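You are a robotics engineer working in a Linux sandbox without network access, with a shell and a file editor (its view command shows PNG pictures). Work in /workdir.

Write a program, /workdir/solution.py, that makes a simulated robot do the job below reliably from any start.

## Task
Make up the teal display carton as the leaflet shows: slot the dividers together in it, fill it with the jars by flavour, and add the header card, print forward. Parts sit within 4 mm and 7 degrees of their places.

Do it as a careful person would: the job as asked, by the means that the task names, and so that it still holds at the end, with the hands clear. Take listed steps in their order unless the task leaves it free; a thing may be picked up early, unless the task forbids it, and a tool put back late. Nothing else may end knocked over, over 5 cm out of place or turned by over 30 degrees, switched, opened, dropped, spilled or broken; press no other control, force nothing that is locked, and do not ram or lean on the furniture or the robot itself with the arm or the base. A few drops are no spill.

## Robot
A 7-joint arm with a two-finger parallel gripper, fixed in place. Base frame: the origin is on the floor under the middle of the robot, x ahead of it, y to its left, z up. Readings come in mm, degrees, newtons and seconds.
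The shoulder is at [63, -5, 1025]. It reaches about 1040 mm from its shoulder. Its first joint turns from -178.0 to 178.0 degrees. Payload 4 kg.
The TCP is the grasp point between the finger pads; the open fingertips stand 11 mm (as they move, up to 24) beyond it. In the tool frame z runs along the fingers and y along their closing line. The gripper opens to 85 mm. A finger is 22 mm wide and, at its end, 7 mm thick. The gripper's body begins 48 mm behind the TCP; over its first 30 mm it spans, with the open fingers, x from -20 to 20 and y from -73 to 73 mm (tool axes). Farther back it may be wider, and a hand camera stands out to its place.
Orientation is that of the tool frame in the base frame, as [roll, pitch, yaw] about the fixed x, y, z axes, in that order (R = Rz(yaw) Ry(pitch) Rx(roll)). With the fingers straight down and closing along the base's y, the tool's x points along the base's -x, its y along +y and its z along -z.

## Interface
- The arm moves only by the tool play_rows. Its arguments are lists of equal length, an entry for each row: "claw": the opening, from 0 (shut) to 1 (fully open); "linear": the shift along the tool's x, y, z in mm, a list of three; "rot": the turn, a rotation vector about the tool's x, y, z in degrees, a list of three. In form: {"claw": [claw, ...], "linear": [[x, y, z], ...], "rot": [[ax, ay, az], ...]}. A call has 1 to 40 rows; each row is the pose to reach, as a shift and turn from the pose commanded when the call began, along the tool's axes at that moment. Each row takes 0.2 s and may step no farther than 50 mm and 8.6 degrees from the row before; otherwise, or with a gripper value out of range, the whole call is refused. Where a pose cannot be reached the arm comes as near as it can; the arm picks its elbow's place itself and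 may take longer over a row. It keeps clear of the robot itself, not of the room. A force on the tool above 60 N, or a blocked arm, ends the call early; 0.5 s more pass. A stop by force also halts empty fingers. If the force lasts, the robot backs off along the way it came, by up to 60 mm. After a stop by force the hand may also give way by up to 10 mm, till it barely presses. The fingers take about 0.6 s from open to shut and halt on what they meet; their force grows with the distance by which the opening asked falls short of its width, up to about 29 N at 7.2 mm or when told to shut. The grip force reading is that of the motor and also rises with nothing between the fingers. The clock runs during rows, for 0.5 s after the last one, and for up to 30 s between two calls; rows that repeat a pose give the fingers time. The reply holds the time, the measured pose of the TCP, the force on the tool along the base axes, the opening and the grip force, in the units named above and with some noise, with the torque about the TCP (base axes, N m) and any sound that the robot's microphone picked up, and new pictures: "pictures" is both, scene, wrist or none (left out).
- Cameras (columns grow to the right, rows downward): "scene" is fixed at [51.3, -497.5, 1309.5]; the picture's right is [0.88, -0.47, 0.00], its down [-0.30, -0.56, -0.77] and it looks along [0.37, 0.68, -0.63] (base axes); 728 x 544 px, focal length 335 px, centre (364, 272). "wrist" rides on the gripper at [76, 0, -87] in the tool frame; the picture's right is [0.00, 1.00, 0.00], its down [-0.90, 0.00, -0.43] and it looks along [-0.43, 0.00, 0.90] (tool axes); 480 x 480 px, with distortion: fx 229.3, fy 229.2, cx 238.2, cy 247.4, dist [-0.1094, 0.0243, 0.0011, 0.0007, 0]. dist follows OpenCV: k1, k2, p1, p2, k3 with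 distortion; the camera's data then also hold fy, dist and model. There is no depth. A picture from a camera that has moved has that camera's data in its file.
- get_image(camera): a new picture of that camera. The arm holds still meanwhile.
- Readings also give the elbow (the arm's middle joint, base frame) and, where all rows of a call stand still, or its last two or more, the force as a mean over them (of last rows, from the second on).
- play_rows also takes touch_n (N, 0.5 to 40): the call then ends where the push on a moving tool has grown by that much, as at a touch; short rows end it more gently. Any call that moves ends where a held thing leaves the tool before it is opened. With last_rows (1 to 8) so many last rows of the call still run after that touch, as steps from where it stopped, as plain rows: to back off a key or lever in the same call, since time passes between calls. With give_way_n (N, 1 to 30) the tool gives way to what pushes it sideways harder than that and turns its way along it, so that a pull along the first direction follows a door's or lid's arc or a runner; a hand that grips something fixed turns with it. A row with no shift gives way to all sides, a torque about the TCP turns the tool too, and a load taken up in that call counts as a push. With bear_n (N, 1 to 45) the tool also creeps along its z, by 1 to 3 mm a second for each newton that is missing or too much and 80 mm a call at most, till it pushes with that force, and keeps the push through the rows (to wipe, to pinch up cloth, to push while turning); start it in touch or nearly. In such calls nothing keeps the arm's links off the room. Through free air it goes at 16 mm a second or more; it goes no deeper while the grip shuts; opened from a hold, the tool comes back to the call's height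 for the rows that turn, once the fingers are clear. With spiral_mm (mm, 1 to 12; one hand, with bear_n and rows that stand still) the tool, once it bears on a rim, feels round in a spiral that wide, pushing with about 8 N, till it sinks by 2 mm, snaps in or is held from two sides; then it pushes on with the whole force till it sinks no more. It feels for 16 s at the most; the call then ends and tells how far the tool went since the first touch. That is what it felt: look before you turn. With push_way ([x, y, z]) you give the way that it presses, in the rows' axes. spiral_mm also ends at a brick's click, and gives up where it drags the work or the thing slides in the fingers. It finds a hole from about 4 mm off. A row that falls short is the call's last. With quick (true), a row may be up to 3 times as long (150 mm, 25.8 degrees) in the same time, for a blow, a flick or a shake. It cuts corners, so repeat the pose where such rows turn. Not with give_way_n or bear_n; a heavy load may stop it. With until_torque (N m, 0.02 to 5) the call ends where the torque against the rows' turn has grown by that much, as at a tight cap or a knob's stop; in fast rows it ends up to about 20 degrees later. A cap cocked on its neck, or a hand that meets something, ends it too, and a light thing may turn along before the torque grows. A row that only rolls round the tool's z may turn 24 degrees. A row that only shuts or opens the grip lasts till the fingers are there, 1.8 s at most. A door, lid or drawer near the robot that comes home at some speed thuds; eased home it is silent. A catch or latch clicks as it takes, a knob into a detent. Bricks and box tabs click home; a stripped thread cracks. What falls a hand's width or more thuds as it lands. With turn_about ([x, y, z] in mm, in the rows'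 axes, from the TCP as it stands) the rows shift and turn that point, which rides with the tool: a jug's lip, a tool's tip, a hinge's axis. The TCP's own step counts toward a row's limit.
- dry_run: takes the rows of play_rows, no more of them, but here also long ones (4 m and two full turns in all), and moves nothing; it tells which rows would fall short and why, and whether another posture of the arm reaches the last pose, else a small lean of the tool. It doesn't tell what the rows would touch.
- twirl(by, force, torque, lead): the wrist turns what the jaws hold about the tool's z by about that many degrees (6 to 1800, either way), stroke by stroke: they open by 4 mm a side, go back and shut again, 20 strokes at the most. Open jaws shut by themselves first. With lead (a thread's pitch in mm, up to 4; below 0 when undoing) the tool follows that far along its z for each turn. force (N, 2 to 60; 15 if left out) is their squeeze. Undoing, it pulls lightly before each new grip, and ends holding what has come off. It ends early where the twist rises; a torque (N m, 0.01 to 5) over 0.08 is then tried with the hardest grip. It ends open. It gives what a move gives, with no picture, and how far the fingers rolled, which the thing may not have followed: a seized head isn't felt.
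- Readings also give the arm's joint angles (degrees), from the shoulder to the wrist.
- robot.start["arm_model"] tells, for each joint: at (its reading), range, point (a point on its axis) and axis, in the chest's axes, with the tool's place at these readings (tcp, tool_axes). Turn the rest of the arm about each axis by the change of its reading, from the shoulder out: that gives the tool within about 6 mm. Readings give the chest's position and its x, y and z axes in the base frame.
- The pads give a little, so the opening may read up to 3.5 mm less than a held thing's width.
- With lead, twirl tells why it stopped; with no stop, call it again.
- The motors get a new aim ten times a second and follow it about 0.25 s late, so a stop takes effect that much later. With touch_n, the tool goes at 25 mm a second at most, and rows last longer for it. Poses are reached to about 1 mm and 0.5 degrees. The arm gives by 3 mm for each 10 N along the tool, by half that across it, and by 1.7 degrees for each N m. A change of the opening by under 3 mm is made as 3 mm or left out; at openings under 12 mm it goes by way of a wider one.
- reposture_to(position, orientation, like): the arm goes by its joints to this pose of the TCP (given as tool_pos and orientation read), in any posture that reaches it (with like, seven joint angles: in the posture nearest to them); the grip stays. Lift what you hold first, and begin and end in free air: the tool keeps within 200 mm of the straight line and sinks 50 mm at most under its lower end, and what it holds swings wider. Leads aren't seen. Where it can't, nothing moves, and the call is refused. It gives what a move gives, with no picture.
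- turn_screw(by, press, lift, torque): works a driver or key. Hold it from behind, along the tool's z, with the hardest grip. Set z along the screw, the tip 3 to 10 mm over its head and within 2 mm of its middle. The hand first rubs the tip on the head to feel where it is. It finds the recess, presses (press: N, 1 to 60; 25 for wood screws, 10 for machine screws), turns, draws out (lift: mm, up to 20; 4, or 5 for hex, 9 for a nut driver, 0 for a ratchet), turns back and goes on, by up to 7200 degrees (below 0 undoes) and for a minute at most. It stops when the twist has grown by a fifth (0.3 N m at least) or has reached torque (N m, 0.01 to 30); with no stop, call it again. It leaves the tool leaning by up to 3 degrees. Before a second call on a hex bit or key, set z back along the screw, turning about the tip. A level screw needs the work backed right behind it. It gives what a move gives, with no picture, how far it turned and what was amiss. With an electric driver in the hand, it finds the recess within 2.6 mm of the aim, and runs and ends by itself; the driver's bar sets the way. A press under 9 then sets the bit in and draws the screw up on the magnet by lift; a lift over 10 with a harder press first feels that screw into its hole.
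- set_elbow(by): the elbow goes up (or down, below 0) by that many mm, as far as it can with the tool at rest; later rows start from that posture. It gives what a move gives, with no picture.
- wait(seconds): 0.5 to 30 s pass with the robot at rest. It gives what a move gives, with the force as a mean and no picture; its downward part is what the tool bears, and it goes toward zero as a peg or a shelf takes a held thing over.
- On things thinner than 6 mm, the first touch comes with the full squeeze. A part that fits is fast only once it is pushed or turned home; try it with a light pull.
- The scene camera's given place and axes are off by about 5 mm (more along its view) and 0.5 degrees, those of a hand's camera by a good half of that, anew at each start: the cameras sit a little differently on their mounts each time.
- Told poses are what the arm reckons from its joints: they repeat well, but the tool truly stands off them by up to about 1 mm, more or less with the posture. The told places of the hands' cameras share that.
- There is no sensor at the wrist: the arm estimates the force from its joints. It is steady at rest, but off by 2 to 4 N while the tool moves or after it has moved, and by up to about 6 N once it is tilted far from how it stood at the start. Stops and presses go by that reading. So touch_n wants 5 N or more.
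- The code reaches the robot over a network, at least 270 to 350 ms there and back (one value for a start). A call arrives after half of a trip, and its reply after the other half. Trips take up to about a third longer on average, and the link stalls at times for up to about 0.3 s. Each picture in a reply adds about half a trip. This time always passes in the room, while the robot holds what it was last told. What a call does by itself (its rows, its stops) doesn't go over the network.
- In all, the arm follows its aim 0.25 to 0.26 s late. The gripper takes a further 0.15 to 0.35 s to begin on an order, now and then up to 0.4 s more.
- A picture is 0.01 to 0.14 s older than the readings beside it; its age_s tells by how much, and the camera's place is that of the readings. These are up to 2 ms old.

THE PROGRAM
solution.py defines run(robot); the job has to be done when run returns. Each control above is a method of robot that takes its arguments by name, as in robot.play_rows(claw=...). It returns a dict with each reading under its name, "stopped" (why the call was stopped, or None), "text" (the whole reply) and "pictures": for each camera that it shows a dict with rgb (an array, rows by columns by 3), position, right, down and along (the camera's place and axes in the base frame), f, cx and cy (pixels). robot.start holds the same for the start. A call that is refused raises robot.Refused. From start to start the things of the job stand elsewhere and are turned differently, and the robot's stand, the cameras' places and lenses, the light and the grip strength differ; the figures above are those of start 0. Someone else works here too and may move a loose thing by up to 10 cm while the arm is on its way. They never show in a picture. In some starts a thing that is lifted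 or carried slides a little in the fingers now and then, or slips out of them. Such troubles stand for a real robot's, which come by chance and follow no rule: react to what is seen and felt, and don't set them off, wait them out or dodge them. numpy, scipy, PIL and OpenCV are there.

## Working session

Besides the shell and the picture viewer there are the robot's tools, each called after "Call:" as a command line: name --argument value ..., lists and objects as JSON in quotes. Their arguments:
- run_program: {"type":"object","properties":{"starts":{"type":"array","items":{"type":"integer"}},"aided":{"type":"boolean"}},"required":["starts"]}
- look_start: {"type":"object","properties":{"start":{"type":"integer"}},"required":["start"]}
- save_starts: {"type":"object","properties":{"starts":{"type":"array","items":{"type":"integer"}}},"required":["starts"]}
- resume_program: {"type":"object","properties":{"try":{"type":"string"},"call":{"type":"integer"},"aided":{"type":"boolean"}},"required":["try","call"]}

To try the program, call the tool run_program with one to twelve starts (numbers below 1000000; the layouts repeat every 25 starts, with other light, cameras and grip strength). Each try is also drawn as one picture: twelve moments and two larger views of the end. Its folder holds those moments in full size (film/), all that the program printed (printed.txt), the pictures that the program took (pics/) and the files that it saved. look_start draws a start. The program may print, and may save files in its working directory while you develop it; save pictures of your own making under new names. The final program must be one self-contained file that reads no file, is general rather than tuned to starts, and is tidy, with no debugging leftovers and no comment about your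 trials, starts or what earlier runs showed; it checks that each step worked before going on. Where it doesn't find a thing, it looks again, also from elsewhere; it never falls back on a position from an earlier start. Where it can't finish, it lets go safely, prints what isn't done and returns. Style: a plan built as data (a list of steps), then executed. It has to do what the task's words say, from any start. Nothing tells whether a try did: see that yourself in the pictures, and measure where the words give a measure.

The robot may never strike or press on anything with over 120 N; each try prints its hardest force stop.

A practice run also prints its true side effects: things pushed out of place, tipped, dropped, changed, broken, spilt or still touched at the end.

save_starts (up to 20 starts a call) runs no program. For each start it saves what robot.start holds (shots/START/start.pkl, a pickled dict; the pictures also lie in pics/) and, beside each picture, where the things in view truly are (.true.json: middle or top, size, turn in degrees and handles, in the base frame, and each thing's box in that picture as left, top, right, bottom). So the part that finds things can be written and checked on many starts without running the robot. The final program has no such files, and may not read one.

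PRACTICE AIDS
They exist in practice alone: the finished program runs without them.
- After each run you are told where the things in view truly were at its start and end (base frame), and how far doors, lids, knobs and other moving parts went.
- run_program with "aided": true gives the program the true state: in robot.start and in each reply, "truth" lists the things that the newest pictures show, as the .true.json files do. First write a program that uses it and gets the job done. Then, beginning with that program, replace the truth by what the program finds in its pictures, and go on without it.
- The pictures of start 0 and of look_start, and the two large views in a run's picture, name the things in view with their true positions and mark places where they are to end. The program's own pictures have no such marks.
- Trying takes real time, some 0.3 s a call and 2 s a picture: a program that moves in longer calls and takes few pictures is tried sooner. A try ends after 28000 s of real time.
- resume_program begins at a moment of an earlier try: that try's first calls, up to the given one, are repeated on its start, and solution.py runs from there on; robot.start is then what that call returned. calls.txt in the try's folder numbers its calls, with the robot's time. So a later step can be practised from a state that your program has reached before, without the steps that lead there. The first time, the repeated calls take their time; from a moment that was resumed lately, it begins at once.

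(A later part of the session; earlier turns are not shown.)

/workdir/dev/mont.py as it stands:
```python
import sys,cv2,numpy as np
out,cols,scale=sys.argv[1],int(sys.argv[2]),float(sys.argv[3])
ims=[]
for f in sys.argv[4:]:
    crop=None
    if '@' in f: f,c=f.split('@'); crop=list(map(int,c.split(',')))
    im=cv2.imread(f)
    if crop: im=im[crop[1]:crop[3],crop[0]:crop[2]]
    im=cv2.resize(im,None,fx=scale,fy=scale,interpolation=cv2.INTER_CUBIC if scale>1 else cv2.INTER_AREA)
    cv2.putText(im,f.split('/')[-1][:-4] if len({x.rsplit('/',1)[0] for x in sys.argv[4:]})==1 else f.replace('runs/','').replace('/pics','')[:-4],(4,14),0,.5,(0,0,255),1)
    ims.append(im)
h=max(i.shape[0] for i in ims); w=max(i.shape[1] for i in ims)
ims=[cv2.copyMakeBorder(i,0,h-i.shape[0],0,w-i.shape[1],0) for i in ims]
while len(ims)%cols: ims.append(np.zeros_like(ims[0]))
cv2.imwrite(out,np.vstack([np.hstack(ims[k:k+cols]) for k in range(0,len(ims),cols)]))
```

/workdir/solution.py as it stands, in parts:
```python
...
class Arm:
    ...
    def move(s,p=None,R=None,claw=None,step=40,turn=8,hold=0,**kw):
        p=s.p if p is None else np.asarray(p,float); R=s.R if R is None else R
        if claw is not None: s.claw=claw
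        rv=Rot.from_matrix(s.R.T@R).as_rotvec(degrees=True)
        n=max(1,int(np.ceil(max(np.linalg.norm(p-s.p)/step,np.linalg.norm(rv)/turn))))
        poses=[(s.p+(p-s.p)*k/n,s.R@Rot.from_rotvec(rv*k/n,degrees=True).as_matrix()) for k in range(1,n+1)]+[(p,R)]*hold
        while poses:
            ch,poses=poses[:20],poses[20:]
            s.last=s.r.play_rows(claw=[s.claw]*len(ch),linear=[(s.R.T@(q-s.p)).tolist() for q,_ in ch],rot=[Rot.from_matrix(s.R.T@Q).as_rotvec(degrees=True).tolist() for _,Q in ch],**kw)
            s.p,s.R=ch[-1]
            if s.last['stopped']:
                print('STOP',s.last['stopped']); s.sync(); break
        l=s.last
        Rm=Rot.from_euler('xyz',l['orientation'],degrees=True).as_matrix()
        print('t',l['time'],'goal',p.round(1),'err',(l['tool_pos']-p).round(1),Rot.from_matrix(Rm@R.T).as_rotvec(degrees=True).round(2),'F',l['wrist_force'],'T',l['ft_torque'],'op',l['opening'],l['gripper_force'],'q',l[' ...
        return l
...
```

View /workdir/dev/m.png

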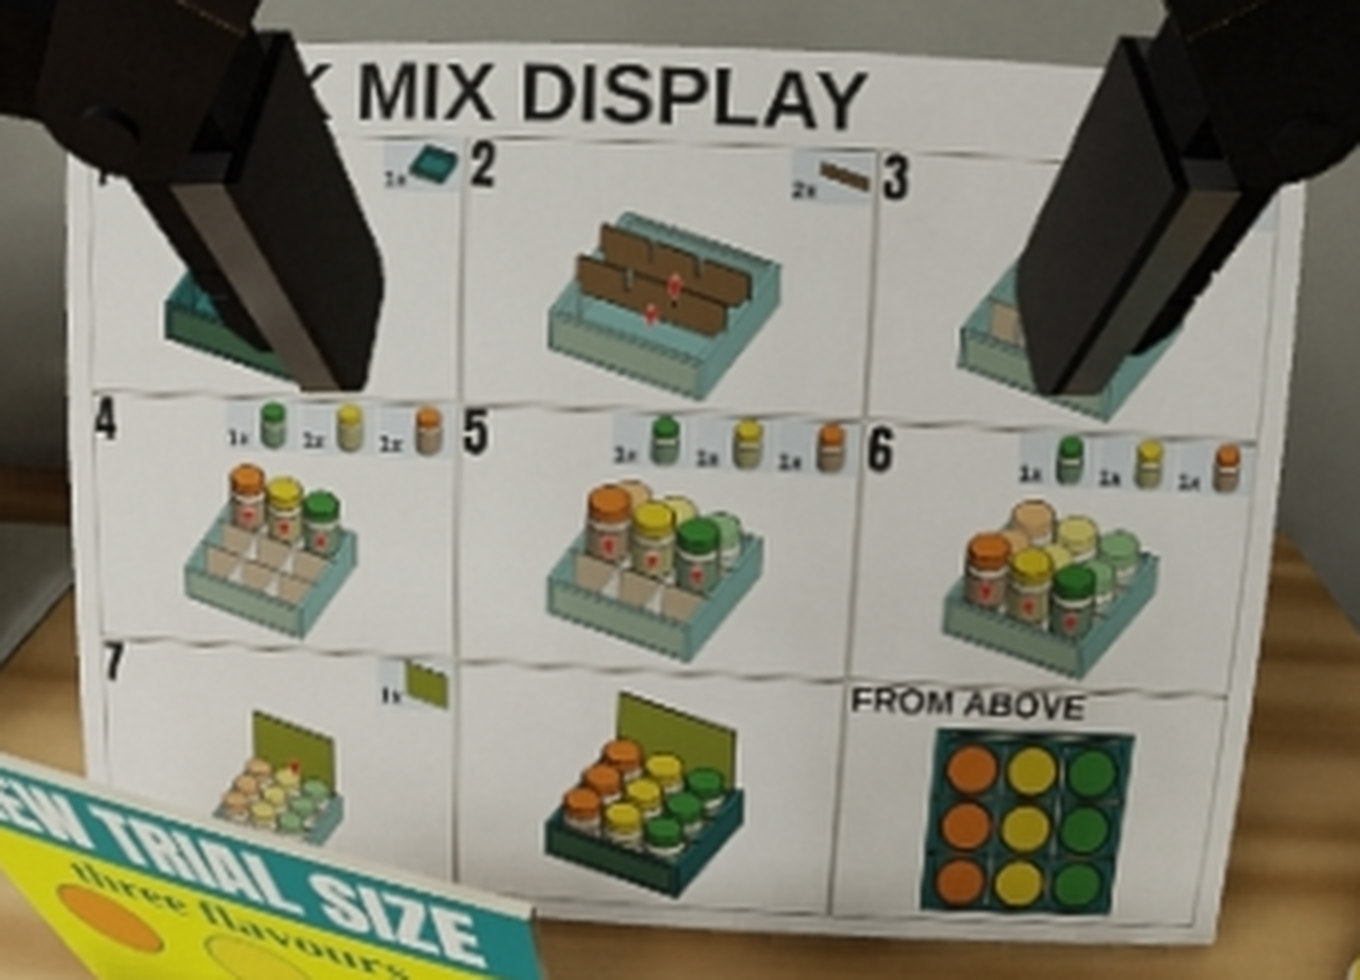

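```bash
cd /workdir; cat > dev/k1.py <<'E'
import pickle, json, numpy as np
from scipy.spatial.transform import Rotation as Rot
np.set_printoptions(suppress=True,precision=2,linewidth=200)
def hd(a): a=np.radians(a); return np.array([np.cos(a),np.sin(a)])
for s in range(25):
    d=pickle.load(open(f'shots/{s}/start.pkl','rb'))
    R=Rot.from_euler('xyz',d['orientation'],degrees=True).as_matrix(); p=np.array(d['tool_pos'])
    w=d['pictures']['wrist']
    m=d['arm_model']; P=np.array(m['point']); Rm=np.array(m['tool_axes'])
    t=json.load(open(f'shots/{s}/pics/000_scene.true.json'))['things']
    c=t[0]; h=[x for x in t if x['name']=='header card'][0]
    S=np.array([60,0])
    hp=np.array(h['centre'][:2])-S; cp=np.array(c['centre'][:2])+86*hd(c['yaw']+90)-S
    if s<6: print(R.T@(w['position']-p), (R.T@w['right']*100), (R.T@w['along']*100), Rm.T@w['right']*100, Rm.T@w['along']*100,np.linalg.norm(P[3]-P[1]),np.linalg.norm(P[5]-P[3]),np.linalg.norm(m['tcp']-P[5]),P[0],w['cx'],w['cy'],w['dist'])
    print(s,'header pick d,s',round(hp@hd(h['yaw']+90)),round(hp@hd(h['yaw'])),' place d,s',round(cp@hd(c['yaw']+90)),round(cp@hd(c['yaw'])))
print(m)
E
python3 dev/k1.py; R=runs/004_start22; python3 dev/mont.py dev/m.png 3 3 shots/5/pics/000_scene.png@320,0,520,220 shots/14/pics/000_scene.png@290,200,490,420 shots/8/pics/000_scene.png@420,30,620,250 shots/7/pics/000_scene.png@0,50,200,270 shots/10/pics/000_scene.png@528,120,728,340 shots/15/pics/000_scene.png@150,0,350,220
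```

```text
[ 76.55   0.3  -86.73] [ -0.09 100.    -0.09] [-42.96   0.04  90.3 ] [ -0.03 100.    -0.01] [-43.26  -0.01  90.15] 420.7449940284495 314.4481197272453 309.5004038769578 [  60.     0.  -128.4] 238.2 247.4 [-0.11  0.02  0.    0.    0.  ]
0 header pick d,s 652 -465  place d,s 611 -254
[ 76.2    0.68 -86.7 ] [ -0.07 100.    -0.16] [-43.06   0.12  90.25] [ -0.04 100.    -0.09] [-43.02   0.07  90.27] 420.73267046902833 314.4011132295813 309.50006462034867 [  60.     0.  -128.4] 238.2 247.4 [-0.11  0.02  0.    0.    0.  ]
1 header pick d,s 259 -686  place d,s 575 -337
[ 76.4    0.05 -86.6 ] [ -0.03 100.    -0.26] [-43.1    0.23  90.24] [ -0.05 100.    -0.2 ] [-43.17   0.16  90.21] 420.77723322442245 314.4561495661995 309.50029079146276 [  60.     0.  -128.4] 238.2 247.4 [-0.11  0.02  0.    0.    0.  ]
2 header pick d,s 423 -633  place d,s 625 -150
[ 76.8    0.25 -86.8 ] [  0.09 100.    -0.24] [-43.07   0.26  90.25] [ -0.03 100.    -0.17] [-43.15   0.14  90.21] 420.7094246626762 314.4080469708115 309.5004038769578 [  60.     0.  -128.4] 238.2 247.4 [-0.11  0.02  0.    0.    0.  ]
3 header pick d,s 685 -17  place d,s 709 167
[ 76.2   0.1 -86.7] [ -0.13 100.     0.02] [-43.03  -0.07  90.26] [ -0.13 100.     0.01] [-43.04  -0.06  90.26] 420.7577687933997 314.4004293890198 309.50003231017604 [  60.     0.  -128.4] 238.2 247.4 [-0.11  0.02  0.    0.    0.  ]
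4 header pick d,s 670 -441  place d,s -178 -510
[ 76.7   -0.07 -86.9 ] [  0.14 100.     0.08] [-42.99  -0.03  90.29] [  0.09 100.     0.06] [-42.95  -0.03  90.31] 420.73101858550905 314.3692892125437 309.5001453957655 [  60.     0.  -128.4] 238.2 247.4 [-0.11  0.02  0.    0.    0.  ]
5 header pick d,s 742 -14  place d,s 712 178
6 header pick d,s 767 -214  place d,s -470 153
7 header pick d,s 718 -163  place d,s 144 -657
8 header pick d,s 641 -451  place d,s 746 32
9 header pick d,s 682 -366  place d,s 570 -310
10 header pick d,s 327 -688  place d,s -84 -557
11 header pick d,s 556 -546  place d,s 590 -285
12 header pick d,s 753 -298  place d,s 416 448
13 header pick d,s 298 -695  place d,s 628 -325
14 header pick d,s 473 -616  place d,s 369 515
15 header pick d,s 573 -452  place d,s 598 -140
16 header pick d,s 213 -697  place d,s 621 -252
17 header pick d,s 386 -643  place d,s 543 -281
18 header pick d,s 474 -611  place d,s 600 -351
19 header pick d,s 665 -423  place d,s 670 -217
20 header pick d,s 365 -675  place d,s 497 -413
21 header pick d,s 403 -603  place d,s 568 -272
22 header pick d,s 465 -580  place d,s 519 -317
23 header pick d,s 503 -583  place d,s 555 -324
24 header pick d,s 368 -621  place d,s 344 461
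{'at': [-23.06, 24.21, -62.13, 89.44, 21.58, 79.63, 139.1], 'range': [[-175.0, 175.0], [-126.0, 126.0], [-175.0, 175.0], [2.0, 145.0], [-175.0, 175.0], [-117.0, 117.0], [-175.0, 175.0]], 'point': [[60.0, 0.0, -128.4], [57.9, -4.9, 0.0], [134.8, -44.6, 191.9], [210.6, -73.6, 386.1], [361.7, 65.5, 350.3], [440.2, 133.9, 330.9], [439.7, 133.9, 163.5]], 'axis': [[0.0, 0.0, 1.0], [0.3917, 0.9201, 0.0], [-0.3773, 0.1606, -0.912], [-0.5588, 0.7459, 0.3625], [-0.7422, -0.6448, 0.1828], [-0.6557, 0.755, 0.001], [0.0028, 0.0011, 1.0]], 'slides': [False, False, False, False, False, False, False], 'tcp': [439.3, 133.7, 21.4], 'tool_axes': [[-1.0, -0.0014, 0.0028], [-0.0014, 1.0, -0.0011], [-0.0028, -0.0011, -1.0]]}
```

View /workdir/dev/m.png

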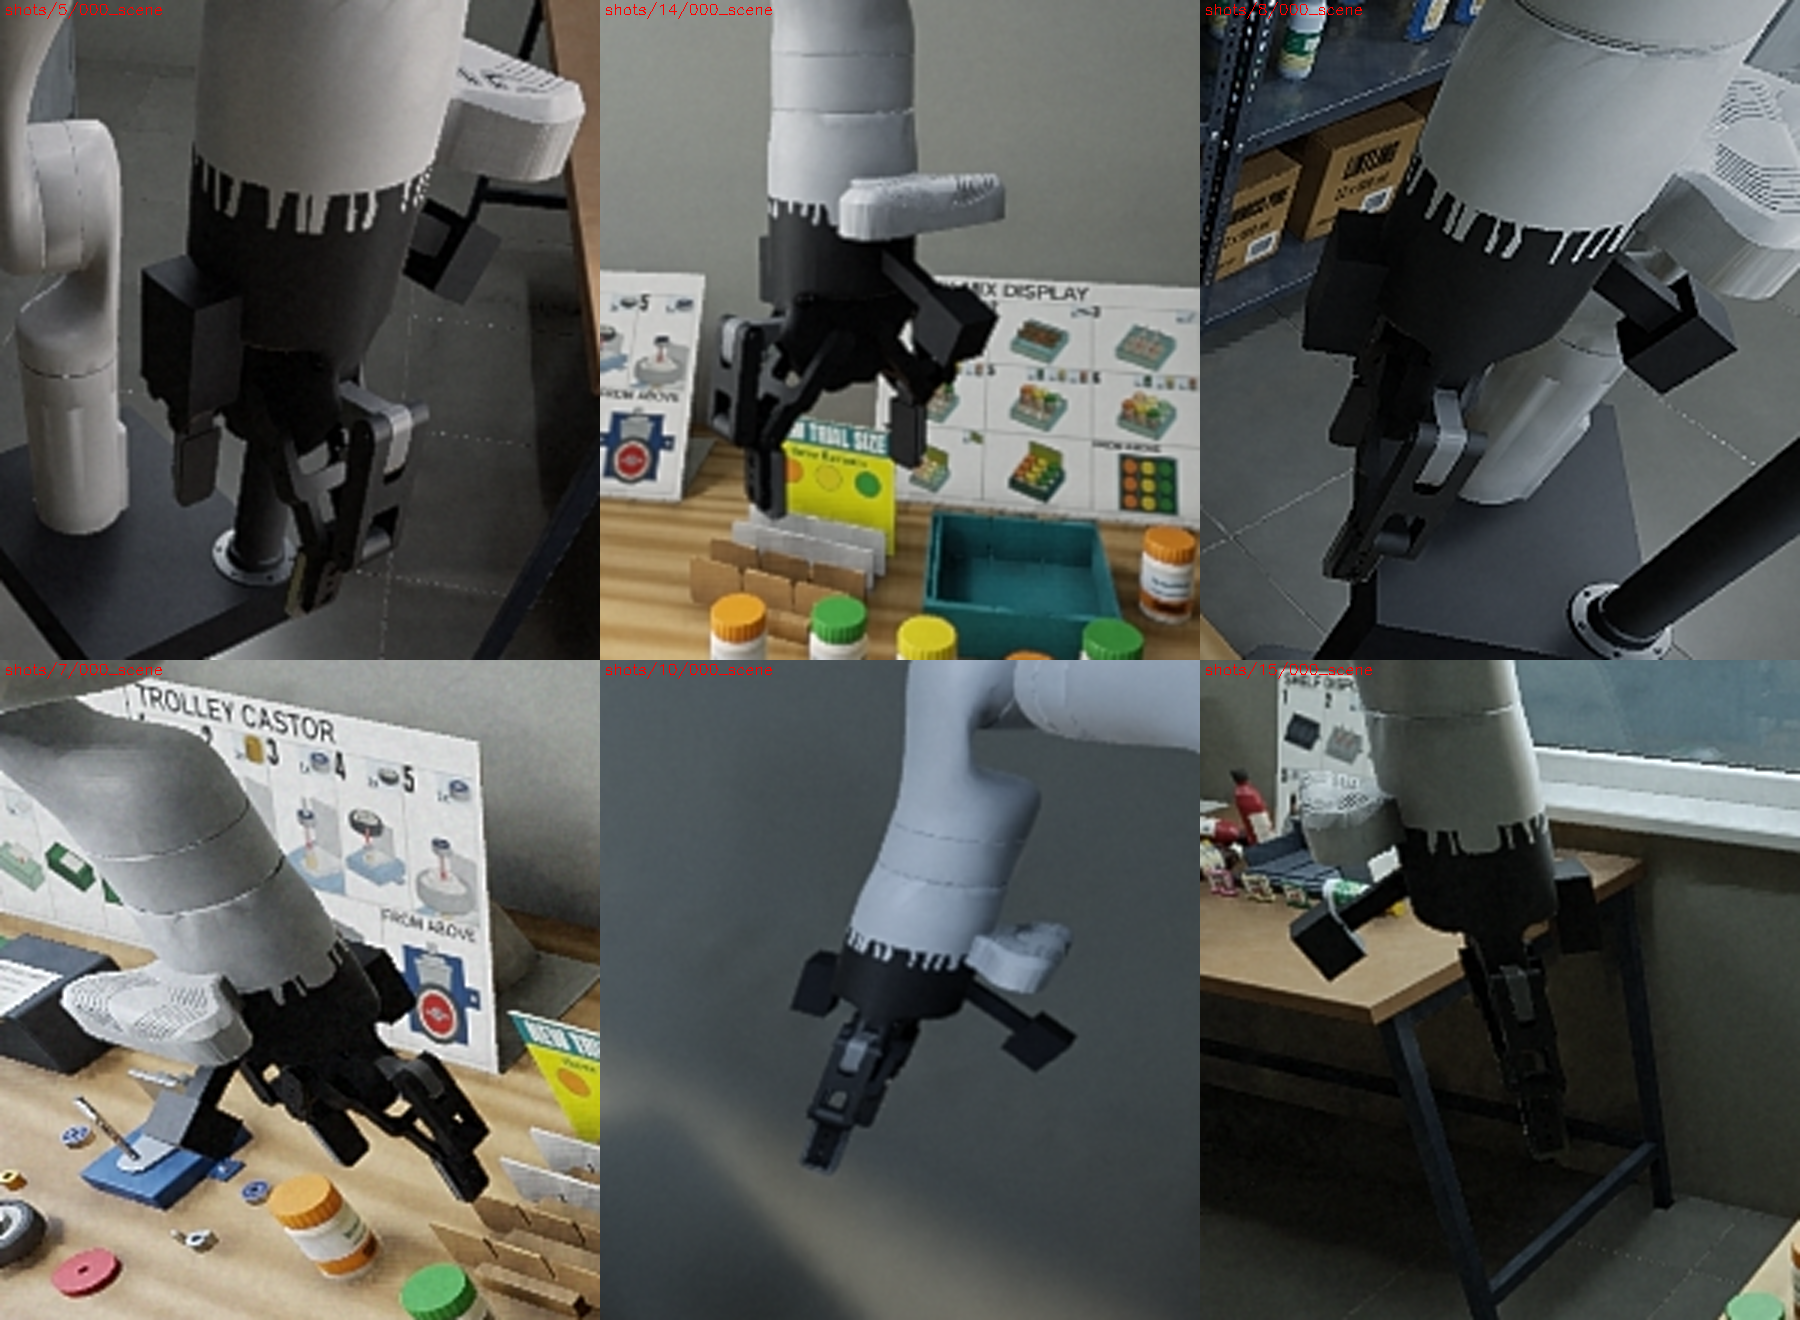

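```bash
cd /workdir; cat > dev/base.py <<'E'
import numpy as np, cv2, pickle
from scipy.spatial.transform import Rotation as Rot
np.set_printoptions(suppress=True,precision=2,linewidth=250)
Z=np.array([0,0,1.])
def unit(v):
    v=np.asarray(v,float); return v/np.linalg.norm(v)
def heading(a):
    a=np.radians(a); return np.array([np.cos(a),np.sin(a),0.])
def wrap(a): return (a+180)%360-180
def axes(a,tilt=0.,lean=0.):
    """tool x (the camera's side) toward heading a; tilt>0 moves the wrist away from the camera's side"""
    return Rot.from_euler('ZXY',[a,lean,-tilt],degrees=True).as_matrix()@np.diag([1.,-1,-1])
def angles(R):
    a,l,t=Rot.from_matrix(R@np.diag([1.,-1,-1])).as_euler('ZXY',degrees=True); return np.array([a,-t,l])
CAM=np.array([76.4,0,-86.8])
class Arm:
    def __init__(s,robot):
        s.r=robot; s.take(robot.start); s.claw=min(1,s.last['opening']/85); s.az=0
    def take(s,l):
        s.last=l
        s.p=np.array(l['tool_pos'],float); s.R=Rot.from_euler('xyz',l['orientation'],degrees=True).as_matrix()
    def show(s,p,R):
        l=s.last
        print('t',l['time'],'goal',p.round(1),'err',(s.p-p).round(1),Rot.from_matrix(s.R@R.T).as_rotvec(degrees=True).round(2),'F',l['wrist_force'],'T',l['ft_torque'],'op',l['opening'],l['gripper_force'],'q',np.round(l['joint angles']).astype(int),l['stopped'] or '',l.get('sound',''))
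    def home(s,az):
        s.az=az
        p=np.array([60,0,1090.])+heading(az)*400; R=axes(az)
        s.take(s.r.reposture_to(position=p.tolist(),orientation=Rot.from_matrix(R).as_euler('xyz',degrees=True).tolist(),like=[az,15,0,80,0,85,0])); s.show(p,R)
    def move(s,p=None,ang=None,claw=None,step=40,turn=8,hold=0,**kw):
        p=s.p if p is None else np.asarray(p,float)
        a0=angles(s.R); a0[0]=s.az+wrap(a0[0]-s.az)
        a1=a0.copy() if ang is None else np.array((list(ang)+[0,0])[:3],float); a1[0]=s.az+wrap(a1[0]-s.az)
        if claw is not None: s.claw=claw
        n=max(1,int(np.ceil(max(np.linalg.norm(p-s.p)/step,np.linalg.norm(a1-a0)/turn))))
        poses=[(s.p+(p-s.p)*k/n,axes(*(a0+(a1-a0)*k/n))) for k in range(1,n+1)]; poses+=poses[-1:]*hold
        while poses:
            ch,poses=poses[:40],poses[40:]
            s.take(s.r.play_rows(claw=[s.claw]*len(ch),linear=[(s.R.T@(q-s.p)).tolist() for q,_ in ch],rot=[Rot.from_matrix(s.R.T@Q).as_rotvec(degrees=True).tolist() for _,Q in ch],**kw))
            if s.last['stopped']: break
        s.show(p,axes(*a1))
        return s.last
    def view(s,target,a,tilt,dist,lean=0):
        R=axes(a,tilt,lean)
        along=R@np.array([-0.431,0,0.902])
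        return np.asarray(target)-along*dist-R@CAM,(a,tilt,lean)
    def shot(s,name,cam='wrist'):
        r=s.r.get_image(camera=cam); r['pose']=(s.p,s.R); r['last']={k:v for k,v in s.last.items() if k!='pictures'}
        pickle.dump(r,open(name+'.pkl','wb'))
        cv2.imwrite(name+'.png',r['pictures'][cam]['rgb'][:,:,::-1])
        return r
E
cat dev/base.py > solution.py; cat >> solution.py <<'E'
def run(robot):
    A=Arm(robot)
    T=robot.start['truth']
    c=T[0]; C=np.array(c['centre'])+27*Z; cy=c['yaw']; x=heading(cy); y=heading(cy+90)
    A.home(-10)
    A.move(*A.view(C+y*40,cy+90,25.5,400),hold=2); A.shot('over0')
    A.move(*A.view(C-y*45,cy+90,25.5,170),hold=2); A.shot('cart0')
    A.move(*A.view(C+y*50,cy+90,25.5,100),hold=2); A.shot('cart1')
    A.move(A.p+Z*80)
    A.move(*A.view(C-x*45,cy,25.5,170),hold=2); A.shot('cart2')
    A.move(*A.view(C+x*50,cy,25.5,100),hold=2); A.shot('cart3')
    A.move(*A.view(C+x*70-Z*10,cy,-10,130),hold=2); A.shot('cart4')
    A.move(A.p+Z*80)
    A.move(ang=(cy+90,0))
    A.move(*A.view(C+x*45,cy+180,25.5,170),hold=2); A.shot('cart5')
    A.move(C+Z*40+y*28,(cy+180,0),hold=2); A.shot('cart6')
    A.move(A.p+Z*150)
    b=T[1]; B=np.array(b['centre'])+25*Z; by=b['yaw']; x=heading(by); y=heading(by+90)
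    A.move(*A.view(B+y*60,by+180,25.5,300),hold=2); A.shot('rack0')
    A.move(ang=(by+90,0))
    A.move(*A.view(B+y*60,by,0,300),hold=2); A.shot('rack1')
    A.move(*A.view(B+y*40,by-70,-15,260),hold=2); A.shot('rack2')
    A.move(*A.view(B+y*10,by-70,-15,170),hold=2); A.shot('rack3')
    A.move(A.p+Z*150)
    A.move(ang=(by+60,0))
    A.move(B+Z*150,(by+180,0),claw=0.3)
    A.move(B+Z*40,hold=2); A.shot('rack4')
    A.move(B+Z*8,step=10,hold=2,touch_n=6); A.shot('rack5')
    A.move(claw=0,hold=3); A.shot('rack6'); print(A.last['text'])
    A.move(A.p-y*15,step=2,hold=3,touch_n=10); A.shot('rack7');print(A.last['text'])
    A.move(A.p+Z*60,step=10,hold=3); A.shot('rack8'); A.shot('scene','scene')
E
```

```text
(no output)
```

Call:
run_program --starts '[15]' --aided true

```text
start 15: the program ran to its end; ended at 91 s after 44 calls; force stops 0; side effects: dm long0 is still touched; picture: runs/005_start15/film.png
truly, at the start (base frame, mm): display carton middle [563.0, -170.0, 767.0], turned -124.0 degrees; brown divider strip middle [665.0, 82.0, 771.0], turned -130.0 degrees; white divider strip middle [728.0, 29.0, 771.0], turned -130.0 degrees; brown divider strip middle [696.0, 56.0, 771.0], turned -130.0 degrees; white divider strip middle [759.0, 3.0, 771.0], turned -130.0 degrees; header card middle [789.0, -22.0, 821.0], turned -130.0 degrees; orange trial jar middle [674.0, 201.0, 782.0], turned 178.0 degrees; orange trial jar middle [465.0, -16.0, 782.0], turned -53.0 degrees; orange trial jar middle [424.0, -263.0, 782.0], turned -54.0 degrees; lemon trial jar middle [492.0, 67.0, 782.0], turned -34.0 degrees; lemon trial jar middle [337.0, -179.0, 782.0], turned -163.0 degrees; lemon trial jar middle [514.0, -347.0, 782.0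], turned 53.0 degrees; guava trial jar middle [590.0, 132.0, 782.0], turned 179.0 degrees; guava trial jar middle [384.0, -46.0, 782.0], turned -135.0 degrees; guava trial jar middle [301.0, -97.0, 782.0], turned -116.0 degrees; slotted block middle [730.0, 28.0, 751.0], turned -130.0 degrees
truly, at the end (base frame, mm): display carton middle [563.0, -170.0, 767.0], turned -124.0 degrees; brown divider strip middle [653.0, 92.0, 831.0], turned -130.0 degrees; white divider strip middle [716.0, 39.0, 771.0], turned -130.0 degrees; brown divider strip middle [685.0, 66.0, 771.0], turned -130.0 degrees; white divider strip middle [748.0, 13.0, 771.0], turned -130.0 degrees; header card middle [776.0, -11.0, 821.0], turned -130.0 degrees; orange trial jar middle [674.0, 201.0, 782.0], turned 178.0 degrees; orange trial jar middle [465.0, -16.0, 782.0], turned -53.0 degrees; orange trial jar middle [424.0, -263.0, 782.0], turned -54.0 degrees; lemon trial jar middle [492.0, 67.0, 782.0], turned -34.0 degrees; lemon trial jar middle [337.0, -179.0, 782.0], turned -163.0 degrees; lemon trial jar middle [514.0, -347.0, 782.0], turned 53.0 degrees; guava trial jar middle [590.0, 132.0, 782.0], turned 179.0 degrees; guava trial jar middle [384.0, -46.0, 782.0], turned -135.0 degrees; guava trial jar middle [301.0, -97.0, 782.0], turned -116.0 degrees; slotted block middle [718.0, 37.0, 751.0], turned -130.0 degrees
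25]  
t 60.8 goal [627.3  81.1 929.5] err [ 0.3 -0.   0.5] [-0.15  0.16 -0.05] F [-1.2, -1.0, -0.4] T [0.2, -0.33, 0.06] op 85.3 0.0 q [-13  41 -45  84  45  60 117]  
t 62.9 goal [659.3  80.4 861.1] err [ 0.4 -0.1 -0.6] [ 0.13  0.06 -0.17] F [-1.3, -0.8, 0.2] T [0.22, -0.21, -0.01] op 85.3 0.0 q [-11  48 -41  83  49  54 115]  
t 65.4 goal [ 659.7   80.3 1010.5] err [-0.5  0.6  1.2] [ 0.09 -0.03  0.03] F [1.2, 0.0, -0.9] T [0.08, 0.16, -0.01] op 85.3 0.0 q [-12  41 -48  68  41  74 125]  
t 72.2 goal [ 659.2   80.9 1011.7] err [-0.1 -0.2 -0.8] [-0.06 -0.13  0.1 ] F [-1.2, -0.1, -0.5] T [-0.06, -0.05, 0.03] op 85.3 0.0 q [  6  44  -5  48   4  88 -79]  
t 76.1 goal [665.  82. 946.] err [ 0.2 -0.3 -0.3] [0.  0.  0.2] F [-0.5, 0.1, -0.2] T [-0.03, -0.27, 0.03] op 25.8 0.0 q [ -4  49 -30  55  22  81  30]  
t 77.9 goal [665.  82. 836.] err [-0.5 -0.5  0. ] [-0.06 -0.08 -0.2 ] F [-0.6, -1.0, -1.4] T [0.3, -0.26, -0.08] op 25.8 0.1 q [ -5  55 -29  65  25  66  27]  
t 80.9 goal [665.  82. 804.] err [-0.2  0.2 -0.1] [ 0.06  0.08 -0.  ] F [-0.6, -0.8, -1.1] T [0.21, -0.18, 0.09] op 25.8 0.2 q [ -5  57 -28  66  26  63  26]  
t 83.6 goal [664.8  82.2 803.9] err [0.1 0.  0.3] [-0.06 -0.08  0.  ] F [-0.6, -0.8, -1.1] T [0.2, -0.16, 0.05] op 2.7 38.4 q [ -5  57 -28  66  26  63  26]  
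time: 83.6
tool_pos: [664.9, 82.2, 804.2]
orientation: [179.9, 0.0, 50.0]
wrist_force: [-0.6, -0.8, -1.1]
mean force: [-0.61, -0.82, -1.07]
ft_torque: [0.2, -0.16, 0.05]
opening: 2.7
gripper_force: 38.4
joint angles: [-4.8, 57.1, -27.7, 66.0, 26.1, 62.7, 26.3]
elbow: [409.8, -35.9, 1255.9]
joints allow a turn about the tool's z of: [240.0, -170.0]
chest position: [0.1, -0.1, 1024.8]
chest axes: [[1.0, 0.0, 0.0], [0.0, 1.0, 0.0], [0.0, 0.0, 1.0]]
t 87.2 goal [653.4  91.8 804.2] err [-0.2 -0.   0.2] [ 0.  0. -0.] F [1.2, -1.7, -1.0] T [0.29, -0.06, -0.14] op 2.7 38.7 q [ -4  56 -28  69  26  61  25]  
time: 87.2
tool_pos: [653.2, 91.8, 804.4]
orientation: [179.9, 0.0, 50.0]
wrist_force: [1.2, -1.7, -1.0]
mean force: [1.46, -2.07, -0.87]
ft_torque: [0.29, -0.06, -0.14]
opening: 2.7
gripper_force: 38.7
joint angles: [-4.2, 55.9, -27.6, 68.9, 26.1, 61.0, 24.6]
elbow: [404.9, -31.8, 1263.2]
joints allow a turn about the tool's z of: [250.0, -170.0]
chest position: [0.1, -0.1, 1024.8]
chest axes: [[1.0, 0.0, 0.0], [0.0, 1.0, 0.0], [0.0, 0.0, 1.0]]
t 90.3 goal [653.2  91.8 864.4] err [ 0.5  0.2 -0.1] [ 0.  0. -0.] F [-1.0, -0.8, -1.0] T [0.24, -0.24, -0.24] op 2.7 38.3 q [ -4  52 -29  65  24  68  26]
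```

```bash
cd /workdir; R=runs/005_start15; head -20 $R/printed.txt | cut -c1-200; python3 dev/mont.py dev/m.png 4 1 $R/over0.png $R/cart[0-6].png;  python3 dev/mont.py dev/m2.png 4 1 $R/rack[0-6].png $R/rack8.png
```

```text
t 8.2 goal [ 453.9  -69.5 1090. ] err [-0.  -0.1  0.2] [-0.13 -0.18 -0.  ] F [-0.2, -0.6, 0.4] T [0.11, 0.01, -0.09] op 85.3 0.1 q [-15  12  -7  85   2  83  -2]  
t 10.4 goal [ 570.2 -174.9 1082.6] err [ 0.2  0.4 -0.9] [0.09 0.3  0.26] F [-0.9, 0.2, -0.9] T [-0.13, -0.3, 0.03] op 85.3 0.1 q [-14  15   1  88  10  54 -24]  
t 13.6 goal [ 499.6 -127.2  852.7] err [0.6 0.6 0.1] [-0.06 -0.08 -0.1 ] F [0.5, -0.8, 0.2] T [0.23, -0.01, 0.07] op 85.3 0.1 q [  4  25  17 126  26   7 -49]  
t 16.0 goal [ 578.3 -180.3  782.7] err [ 0.4 -0.5  0.1] [-0.06 -0.08 -0.2 ] F [0.0, -1.4, -1.2] T [0.17, -0.27, 0.06] op 85.3 0.0 q [ -7  41  11 112  26   4 -46]  
t 17.9 goal [ 578.7 -180.8  862.8] err [-0.9 -0.1  0.3] [ 0. -0. -0.] F [0.0, -0.9, -1.2] T [0.09, -0.23, -0.14] op 85.3 0.0 q [-13  31   3 109  24  17 -41]  
t 21.5 goal [ 605.8 -106.6  852.7] err [-0.1  0.1 -0.1] [ 0.17 -0.11  0.4 ] F [-0.3, 0.5, 0.0] T [-0.05, -0.03, -0.12] op 85.3 0.1 q [  15   56   33   64   -4   76 -114]  
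t 23.9 goal [ 552.7 -185.3  782.7] err [-0.6  0.2 -0.8] [ 0.1   0.15 -0.29] F [0.2, 1.0, -1.5] T [-0.11, 0.17, -0.09] op 85.3 0.1 q [   9   57   33   79   -4   59 -110]  
t 26.7 goal [ 532.1 -215.8  817.5] err [0.2 0.2 1.2] [-0.19 -0.11 -0.13] F [-0.7, -1.9, -1.1] T [0.33, -0.11, 0.01] op 85.3 0.0 q [-23  42  12  91 -24  49 -76]  
t 28.4 goal [ 532.3 -215.6  898.7] err [ 0.1 -0.7 -0.3] [ 0.  -0.   0.1] F [-0.7, -0.4, -0.7] T [0.24, -0.25, -0.02] op 85.3 0.1 q [-23  36  13  86 -20  60 -80]  
t 31.9 goal [ 532.4 -216.3  898.4] err [-0.1  0.6 -0.6] [-0.   0.   0.2] F [-0.8, -1.1, -0.6] T [0.21, -0.26, -0.15] op 85.3 0.0 q [-27  36  -4  84   3  60 -11]  
t 35.5 goal [ 520.2 -233.4  852.7] err [0.3 0.2 0.4] [-0.08  0.06 -0.4 ] F [-0.6, -1.0, -0.3] T [0.16, -0.22, -0.02] op 85.3 0.1 q [-67  51 -45  88  10  51  84]  
t 38.1 goal [ 586.2 -185.7  834. ] err [-0.1  0.4  0.1] [0.28 0.05 0.1 ] F [0.1, -1.1, 0.5] T [0.13, -0.02, -0.03] op 85.3 0.1 q [-34  49 -27  78  23  59  59]  
t 41.0 goal [ 586.1 -185.3  984.1] err [ 0.   0.2 -0.6] [-0. -0. -0.] F [-0.4, -1.4, -1.3] T [0.21, -0.14, -0.16] op 85.3 0.1 q [-34  40 -30  65  19  79  63]  
t 44.2 goal [690.8  19.4 984.7] err [-0.3  0.1 -0.5] [-0.12 -0.14  0.11] F [-1.0, -2.4, -0.6] T [0.48, -0.44, 0.13] op 85.3 0.1 q [-28  42 -38  70   6  57  49]  
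t 48.0 goal [690.5  19.5 984.2] err [-0.7 -0.2  0.7] [-0.15  0.13 -0.1 ] F [-1.3, -0.3, 0.0] T [0.13, -0.22, -0.18] op 85.3 0.2 q [  0  49  -4  42   3  89 -43]  
t 51.6 goal [677.    2.9 979.8] err [ 0.4 -0.1 -0.6] [ 0.29 -0.12  0.1 ] F [-0.7, -0.3, 0.5] T [0.04, -0.23, -0.01] op 85.3 0.0 q [   5   46   13   49   -9   85 -125]  
t 60.8 goal [627.3  81.1 929.5] err [ 0.3 -0.   0.5] [-0.15  0.16 -0.05] F [-1.2, -1.0, -0.4] T [0.2, -0.33, 0.06] op 85.3 0.0 q [-13  41 -45  84  45  60 117]  
t 62.9 goal [659.3  80.4 861.1] err [ 0.4 -0.1 -0.6] [ 0.13  0.06 -0.17] F [-1.3, -0.8, 0.2] T [0.22, -0.21, -0.01] op 85.3 0.0 q [-11  48 -41  83  49  54 115]  
t 65.4 goal [ 659.7   80.3 1010.5] err [-0.5  0.6  1.2] [ 0.09 -0.03  0.03] F [1.2, 0.0, -0.9] T [0.08, 0.16, -0.01] op 85.3 0.0 q [-12  41 -48  68  41  74 125]  
t 72.2 goal [ 659.2   80.9 1011.7] err [-0.1 -0.2 -0.8] [-0.06 -0.13  0.1 ] F [-1.2, -0.1, -0.5] T [-0.06, -0.05, 0.03] op 85.3 0.0 q [  6  44  -5  48   4  88 -79]  
```

View /workdir/dev/m.png

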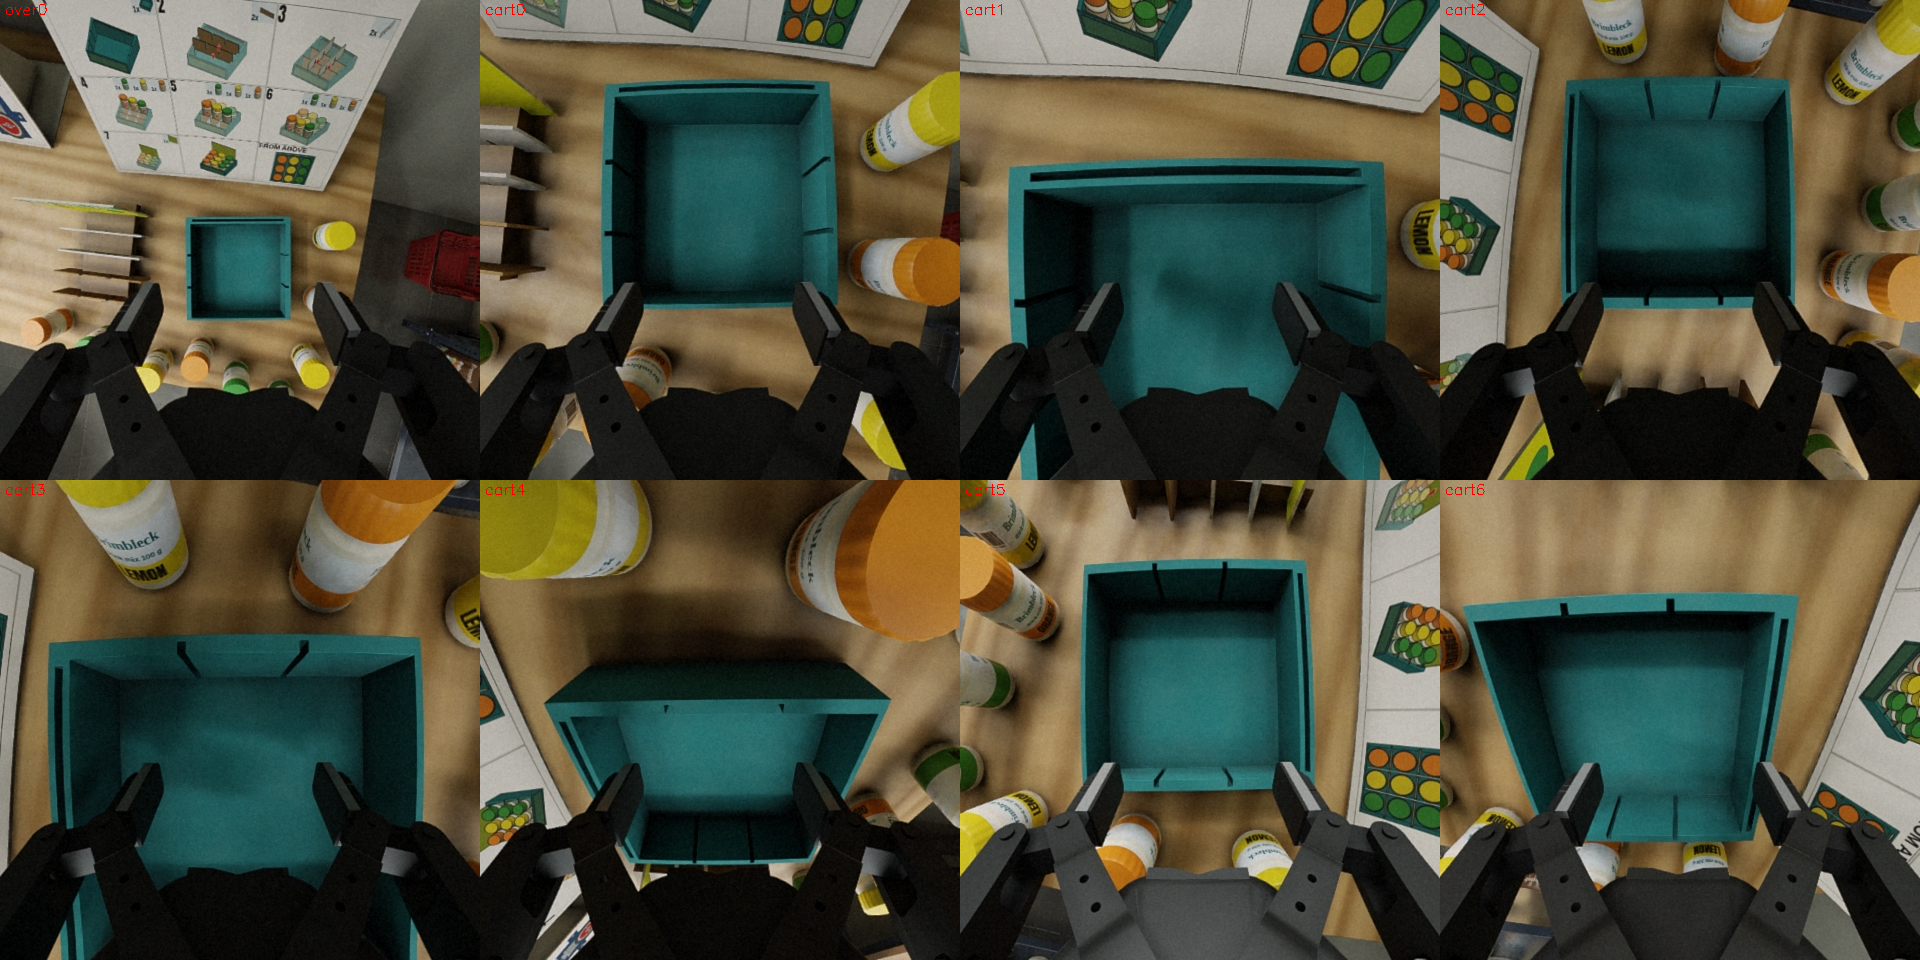

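View /workdir/dev/m2.png

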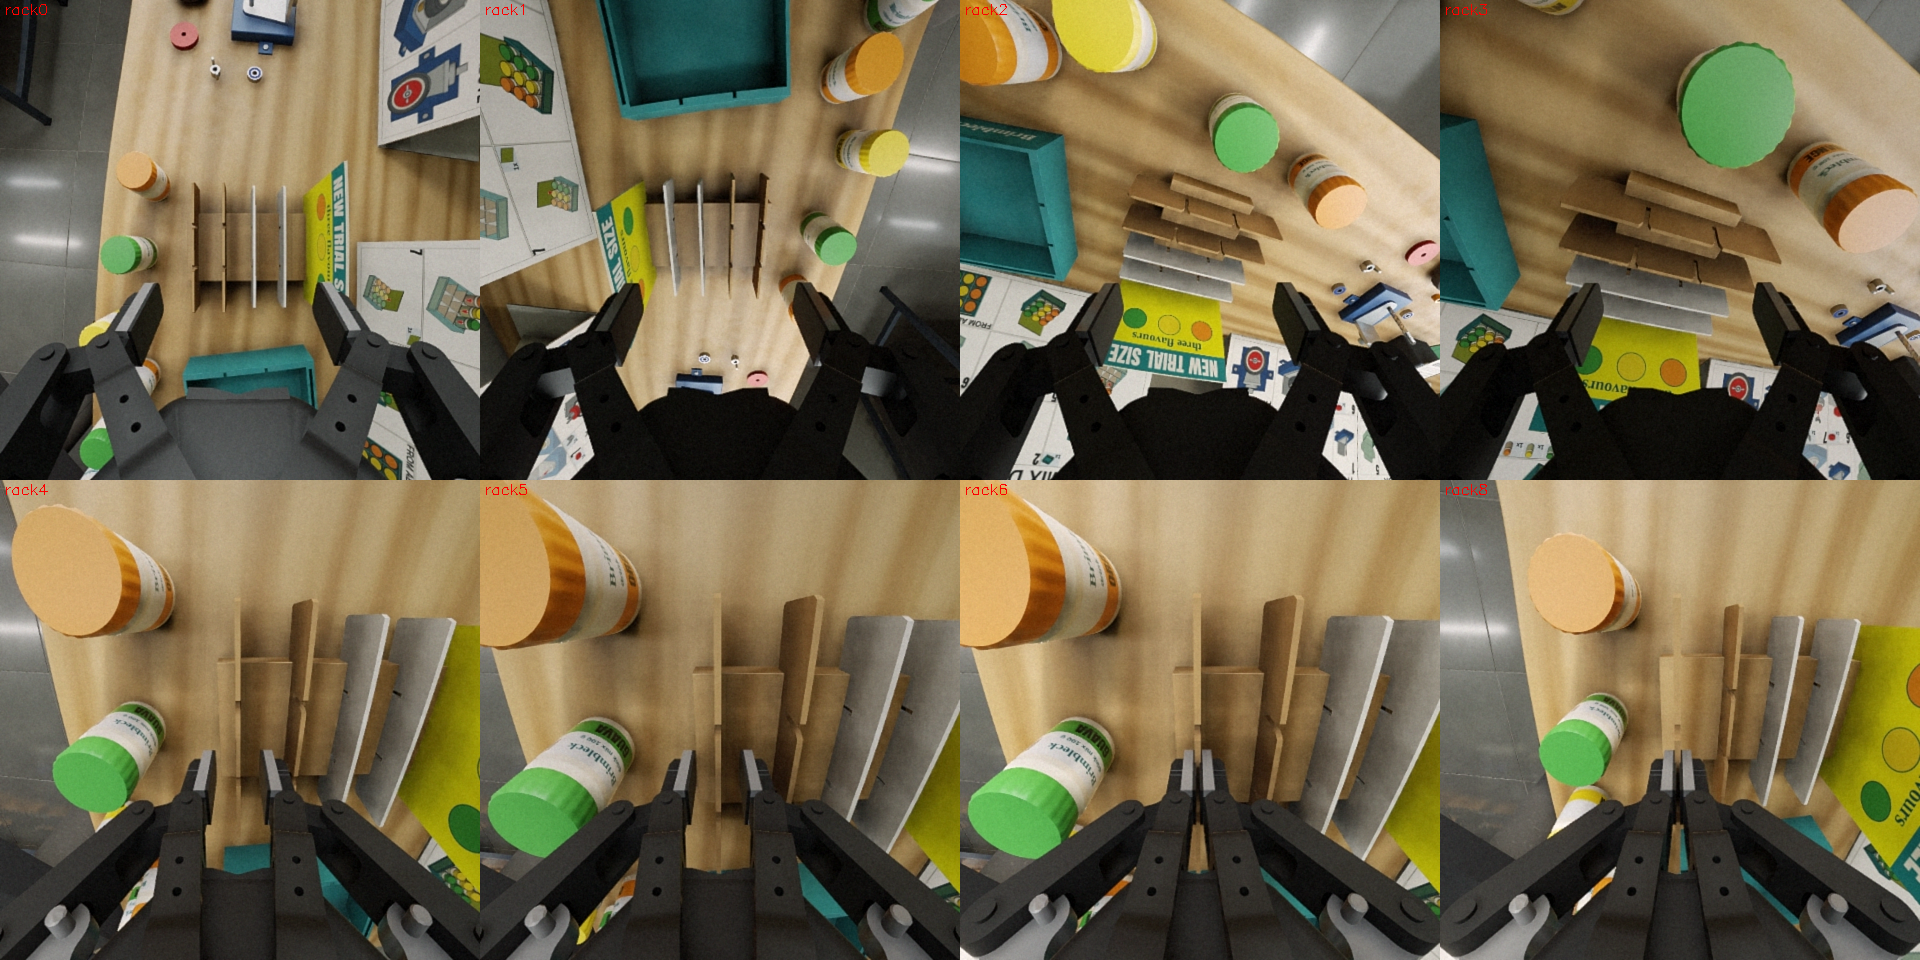

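```bash
cd /workdir; cat > dev/v.py <<'E'
import numpy as np, cv2, pickle
from scipy.spatial.transform import Rotation as Rot
np.set_printoptions(suppress=True,precision=2,linewidth=220)
Z=np.array([0,0,1.])
def heading(a):
    a=np.radians(a); return np.array([np.cos(a),np.sin(a),0.])
class View:
    def __init__(s,pic):
        s.rgb=pic['rgb']; s.p0=np.array(pic['position'],float)
        s.R0=Rot.from_matrix(np.array([pic['right'],pic['down'],pic['along']]).T).as_matrix()
        s.f=np.array([pic['f'],pic.get('fy',pic['f'])]); s.c=np.array([pic['cx'],pic['cy']]); s.k=np.array(pic.get('dist',np.zeros(5)),float)
        s.mount(np.zeros(6))
    def mount(s,m):
        s.p=s.p0+s.R0@m[:3]; s.R=s.R0@Rot.from_rotvec(m[3:6],degrees=True).as_matrix()
    def project(s,P):
        q=(np.asarray(P)-s.p)@s.R; z=np.maximum(q[...,2],1e-3); x,y=q[...,0]/z,q[...,1]/z
        r=x*x+y*y; k1,k2,p1,p2,k3=s.k; g=1+r*(k1+r*(k2+r*k3))
        return np.stack([x*g+2*p1*x*y+p2*(r+2*x*x),y*g+p1*(r+2*y*y)+2*p2*x*y],-1)*s.f+s.c
    def rect(s,o,ex,ey,us,vs):
        P=o+us[None,:,None]*ex+vs[:,None,None]*ey
        return cv2.remap(s.rgb,s.project(P).astype(np.float32),None,cv2.INTER_CUBIC)
def load(f,cam='wrist'): return View(pickle.load(open(f,'rb'))['pictures'][cam])
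E
cat > dev/g1.py <<'E'
from v import *
R='../runs/005_start15/'
C=np.array([563,-170,794.]); x=heading(-124); y=heading(-34)
out=[]
for n in ('cart1','cart6'):
    v=load(R+n+'.pkl'); g=np.arange(-100,100,0.25)
    im=v.rect(C,x,-y,g,g)[:,:,::-1]
    im=np.clip(255*(im/160.)**0.7,0,255).astype(np.uint8).copy()
    for k in range(0,800,40):
        for j in range(0,800,40): cv2.circle(im,(k,j),1,(0,0,255),-1)
    out.append(im)
cv2.imwrite('m.png',np.hstack(out))
for n in ['cart%d'%k for k in range(7)]:
    d=pickle.load(open(R+n+'.pkl','rb')); v=View(d['pictures']['wrist']); p,Rt=d['pose']
    print(Rt.T@(v.p-p),Rot.from_matrix(Rt.T@v.R).as_euler('ZXY',degrees=True), d['pictures']['wrist']['age_s'])
E
cd dev; python3 g1.py
```

```text
[ 76.43   0.58 -86.79] [ 90.02 -25.65   0.11] 0.028
[ 76.24   0.66 -86.44] [ 89.9  -25.64   0.06] 0.027
[ 76.67  -0.12 -86.53] [ 89.96 -25.4    0.14] 0.047
[ 76.72   0.05 -86.83] [ 89.89 -25.4    0.06] 0.026
[ 76.87  -0.14 -86.3 ] [ 90.03 -25.42   0.21] 0.021
[ 75.75   0.28 -87.02] [ 89.95 -25.59  -0.14] 0.028
[ 75.77  -0.05 -86.84] [ 89.93 -25.54  -0.09] 0.044
```

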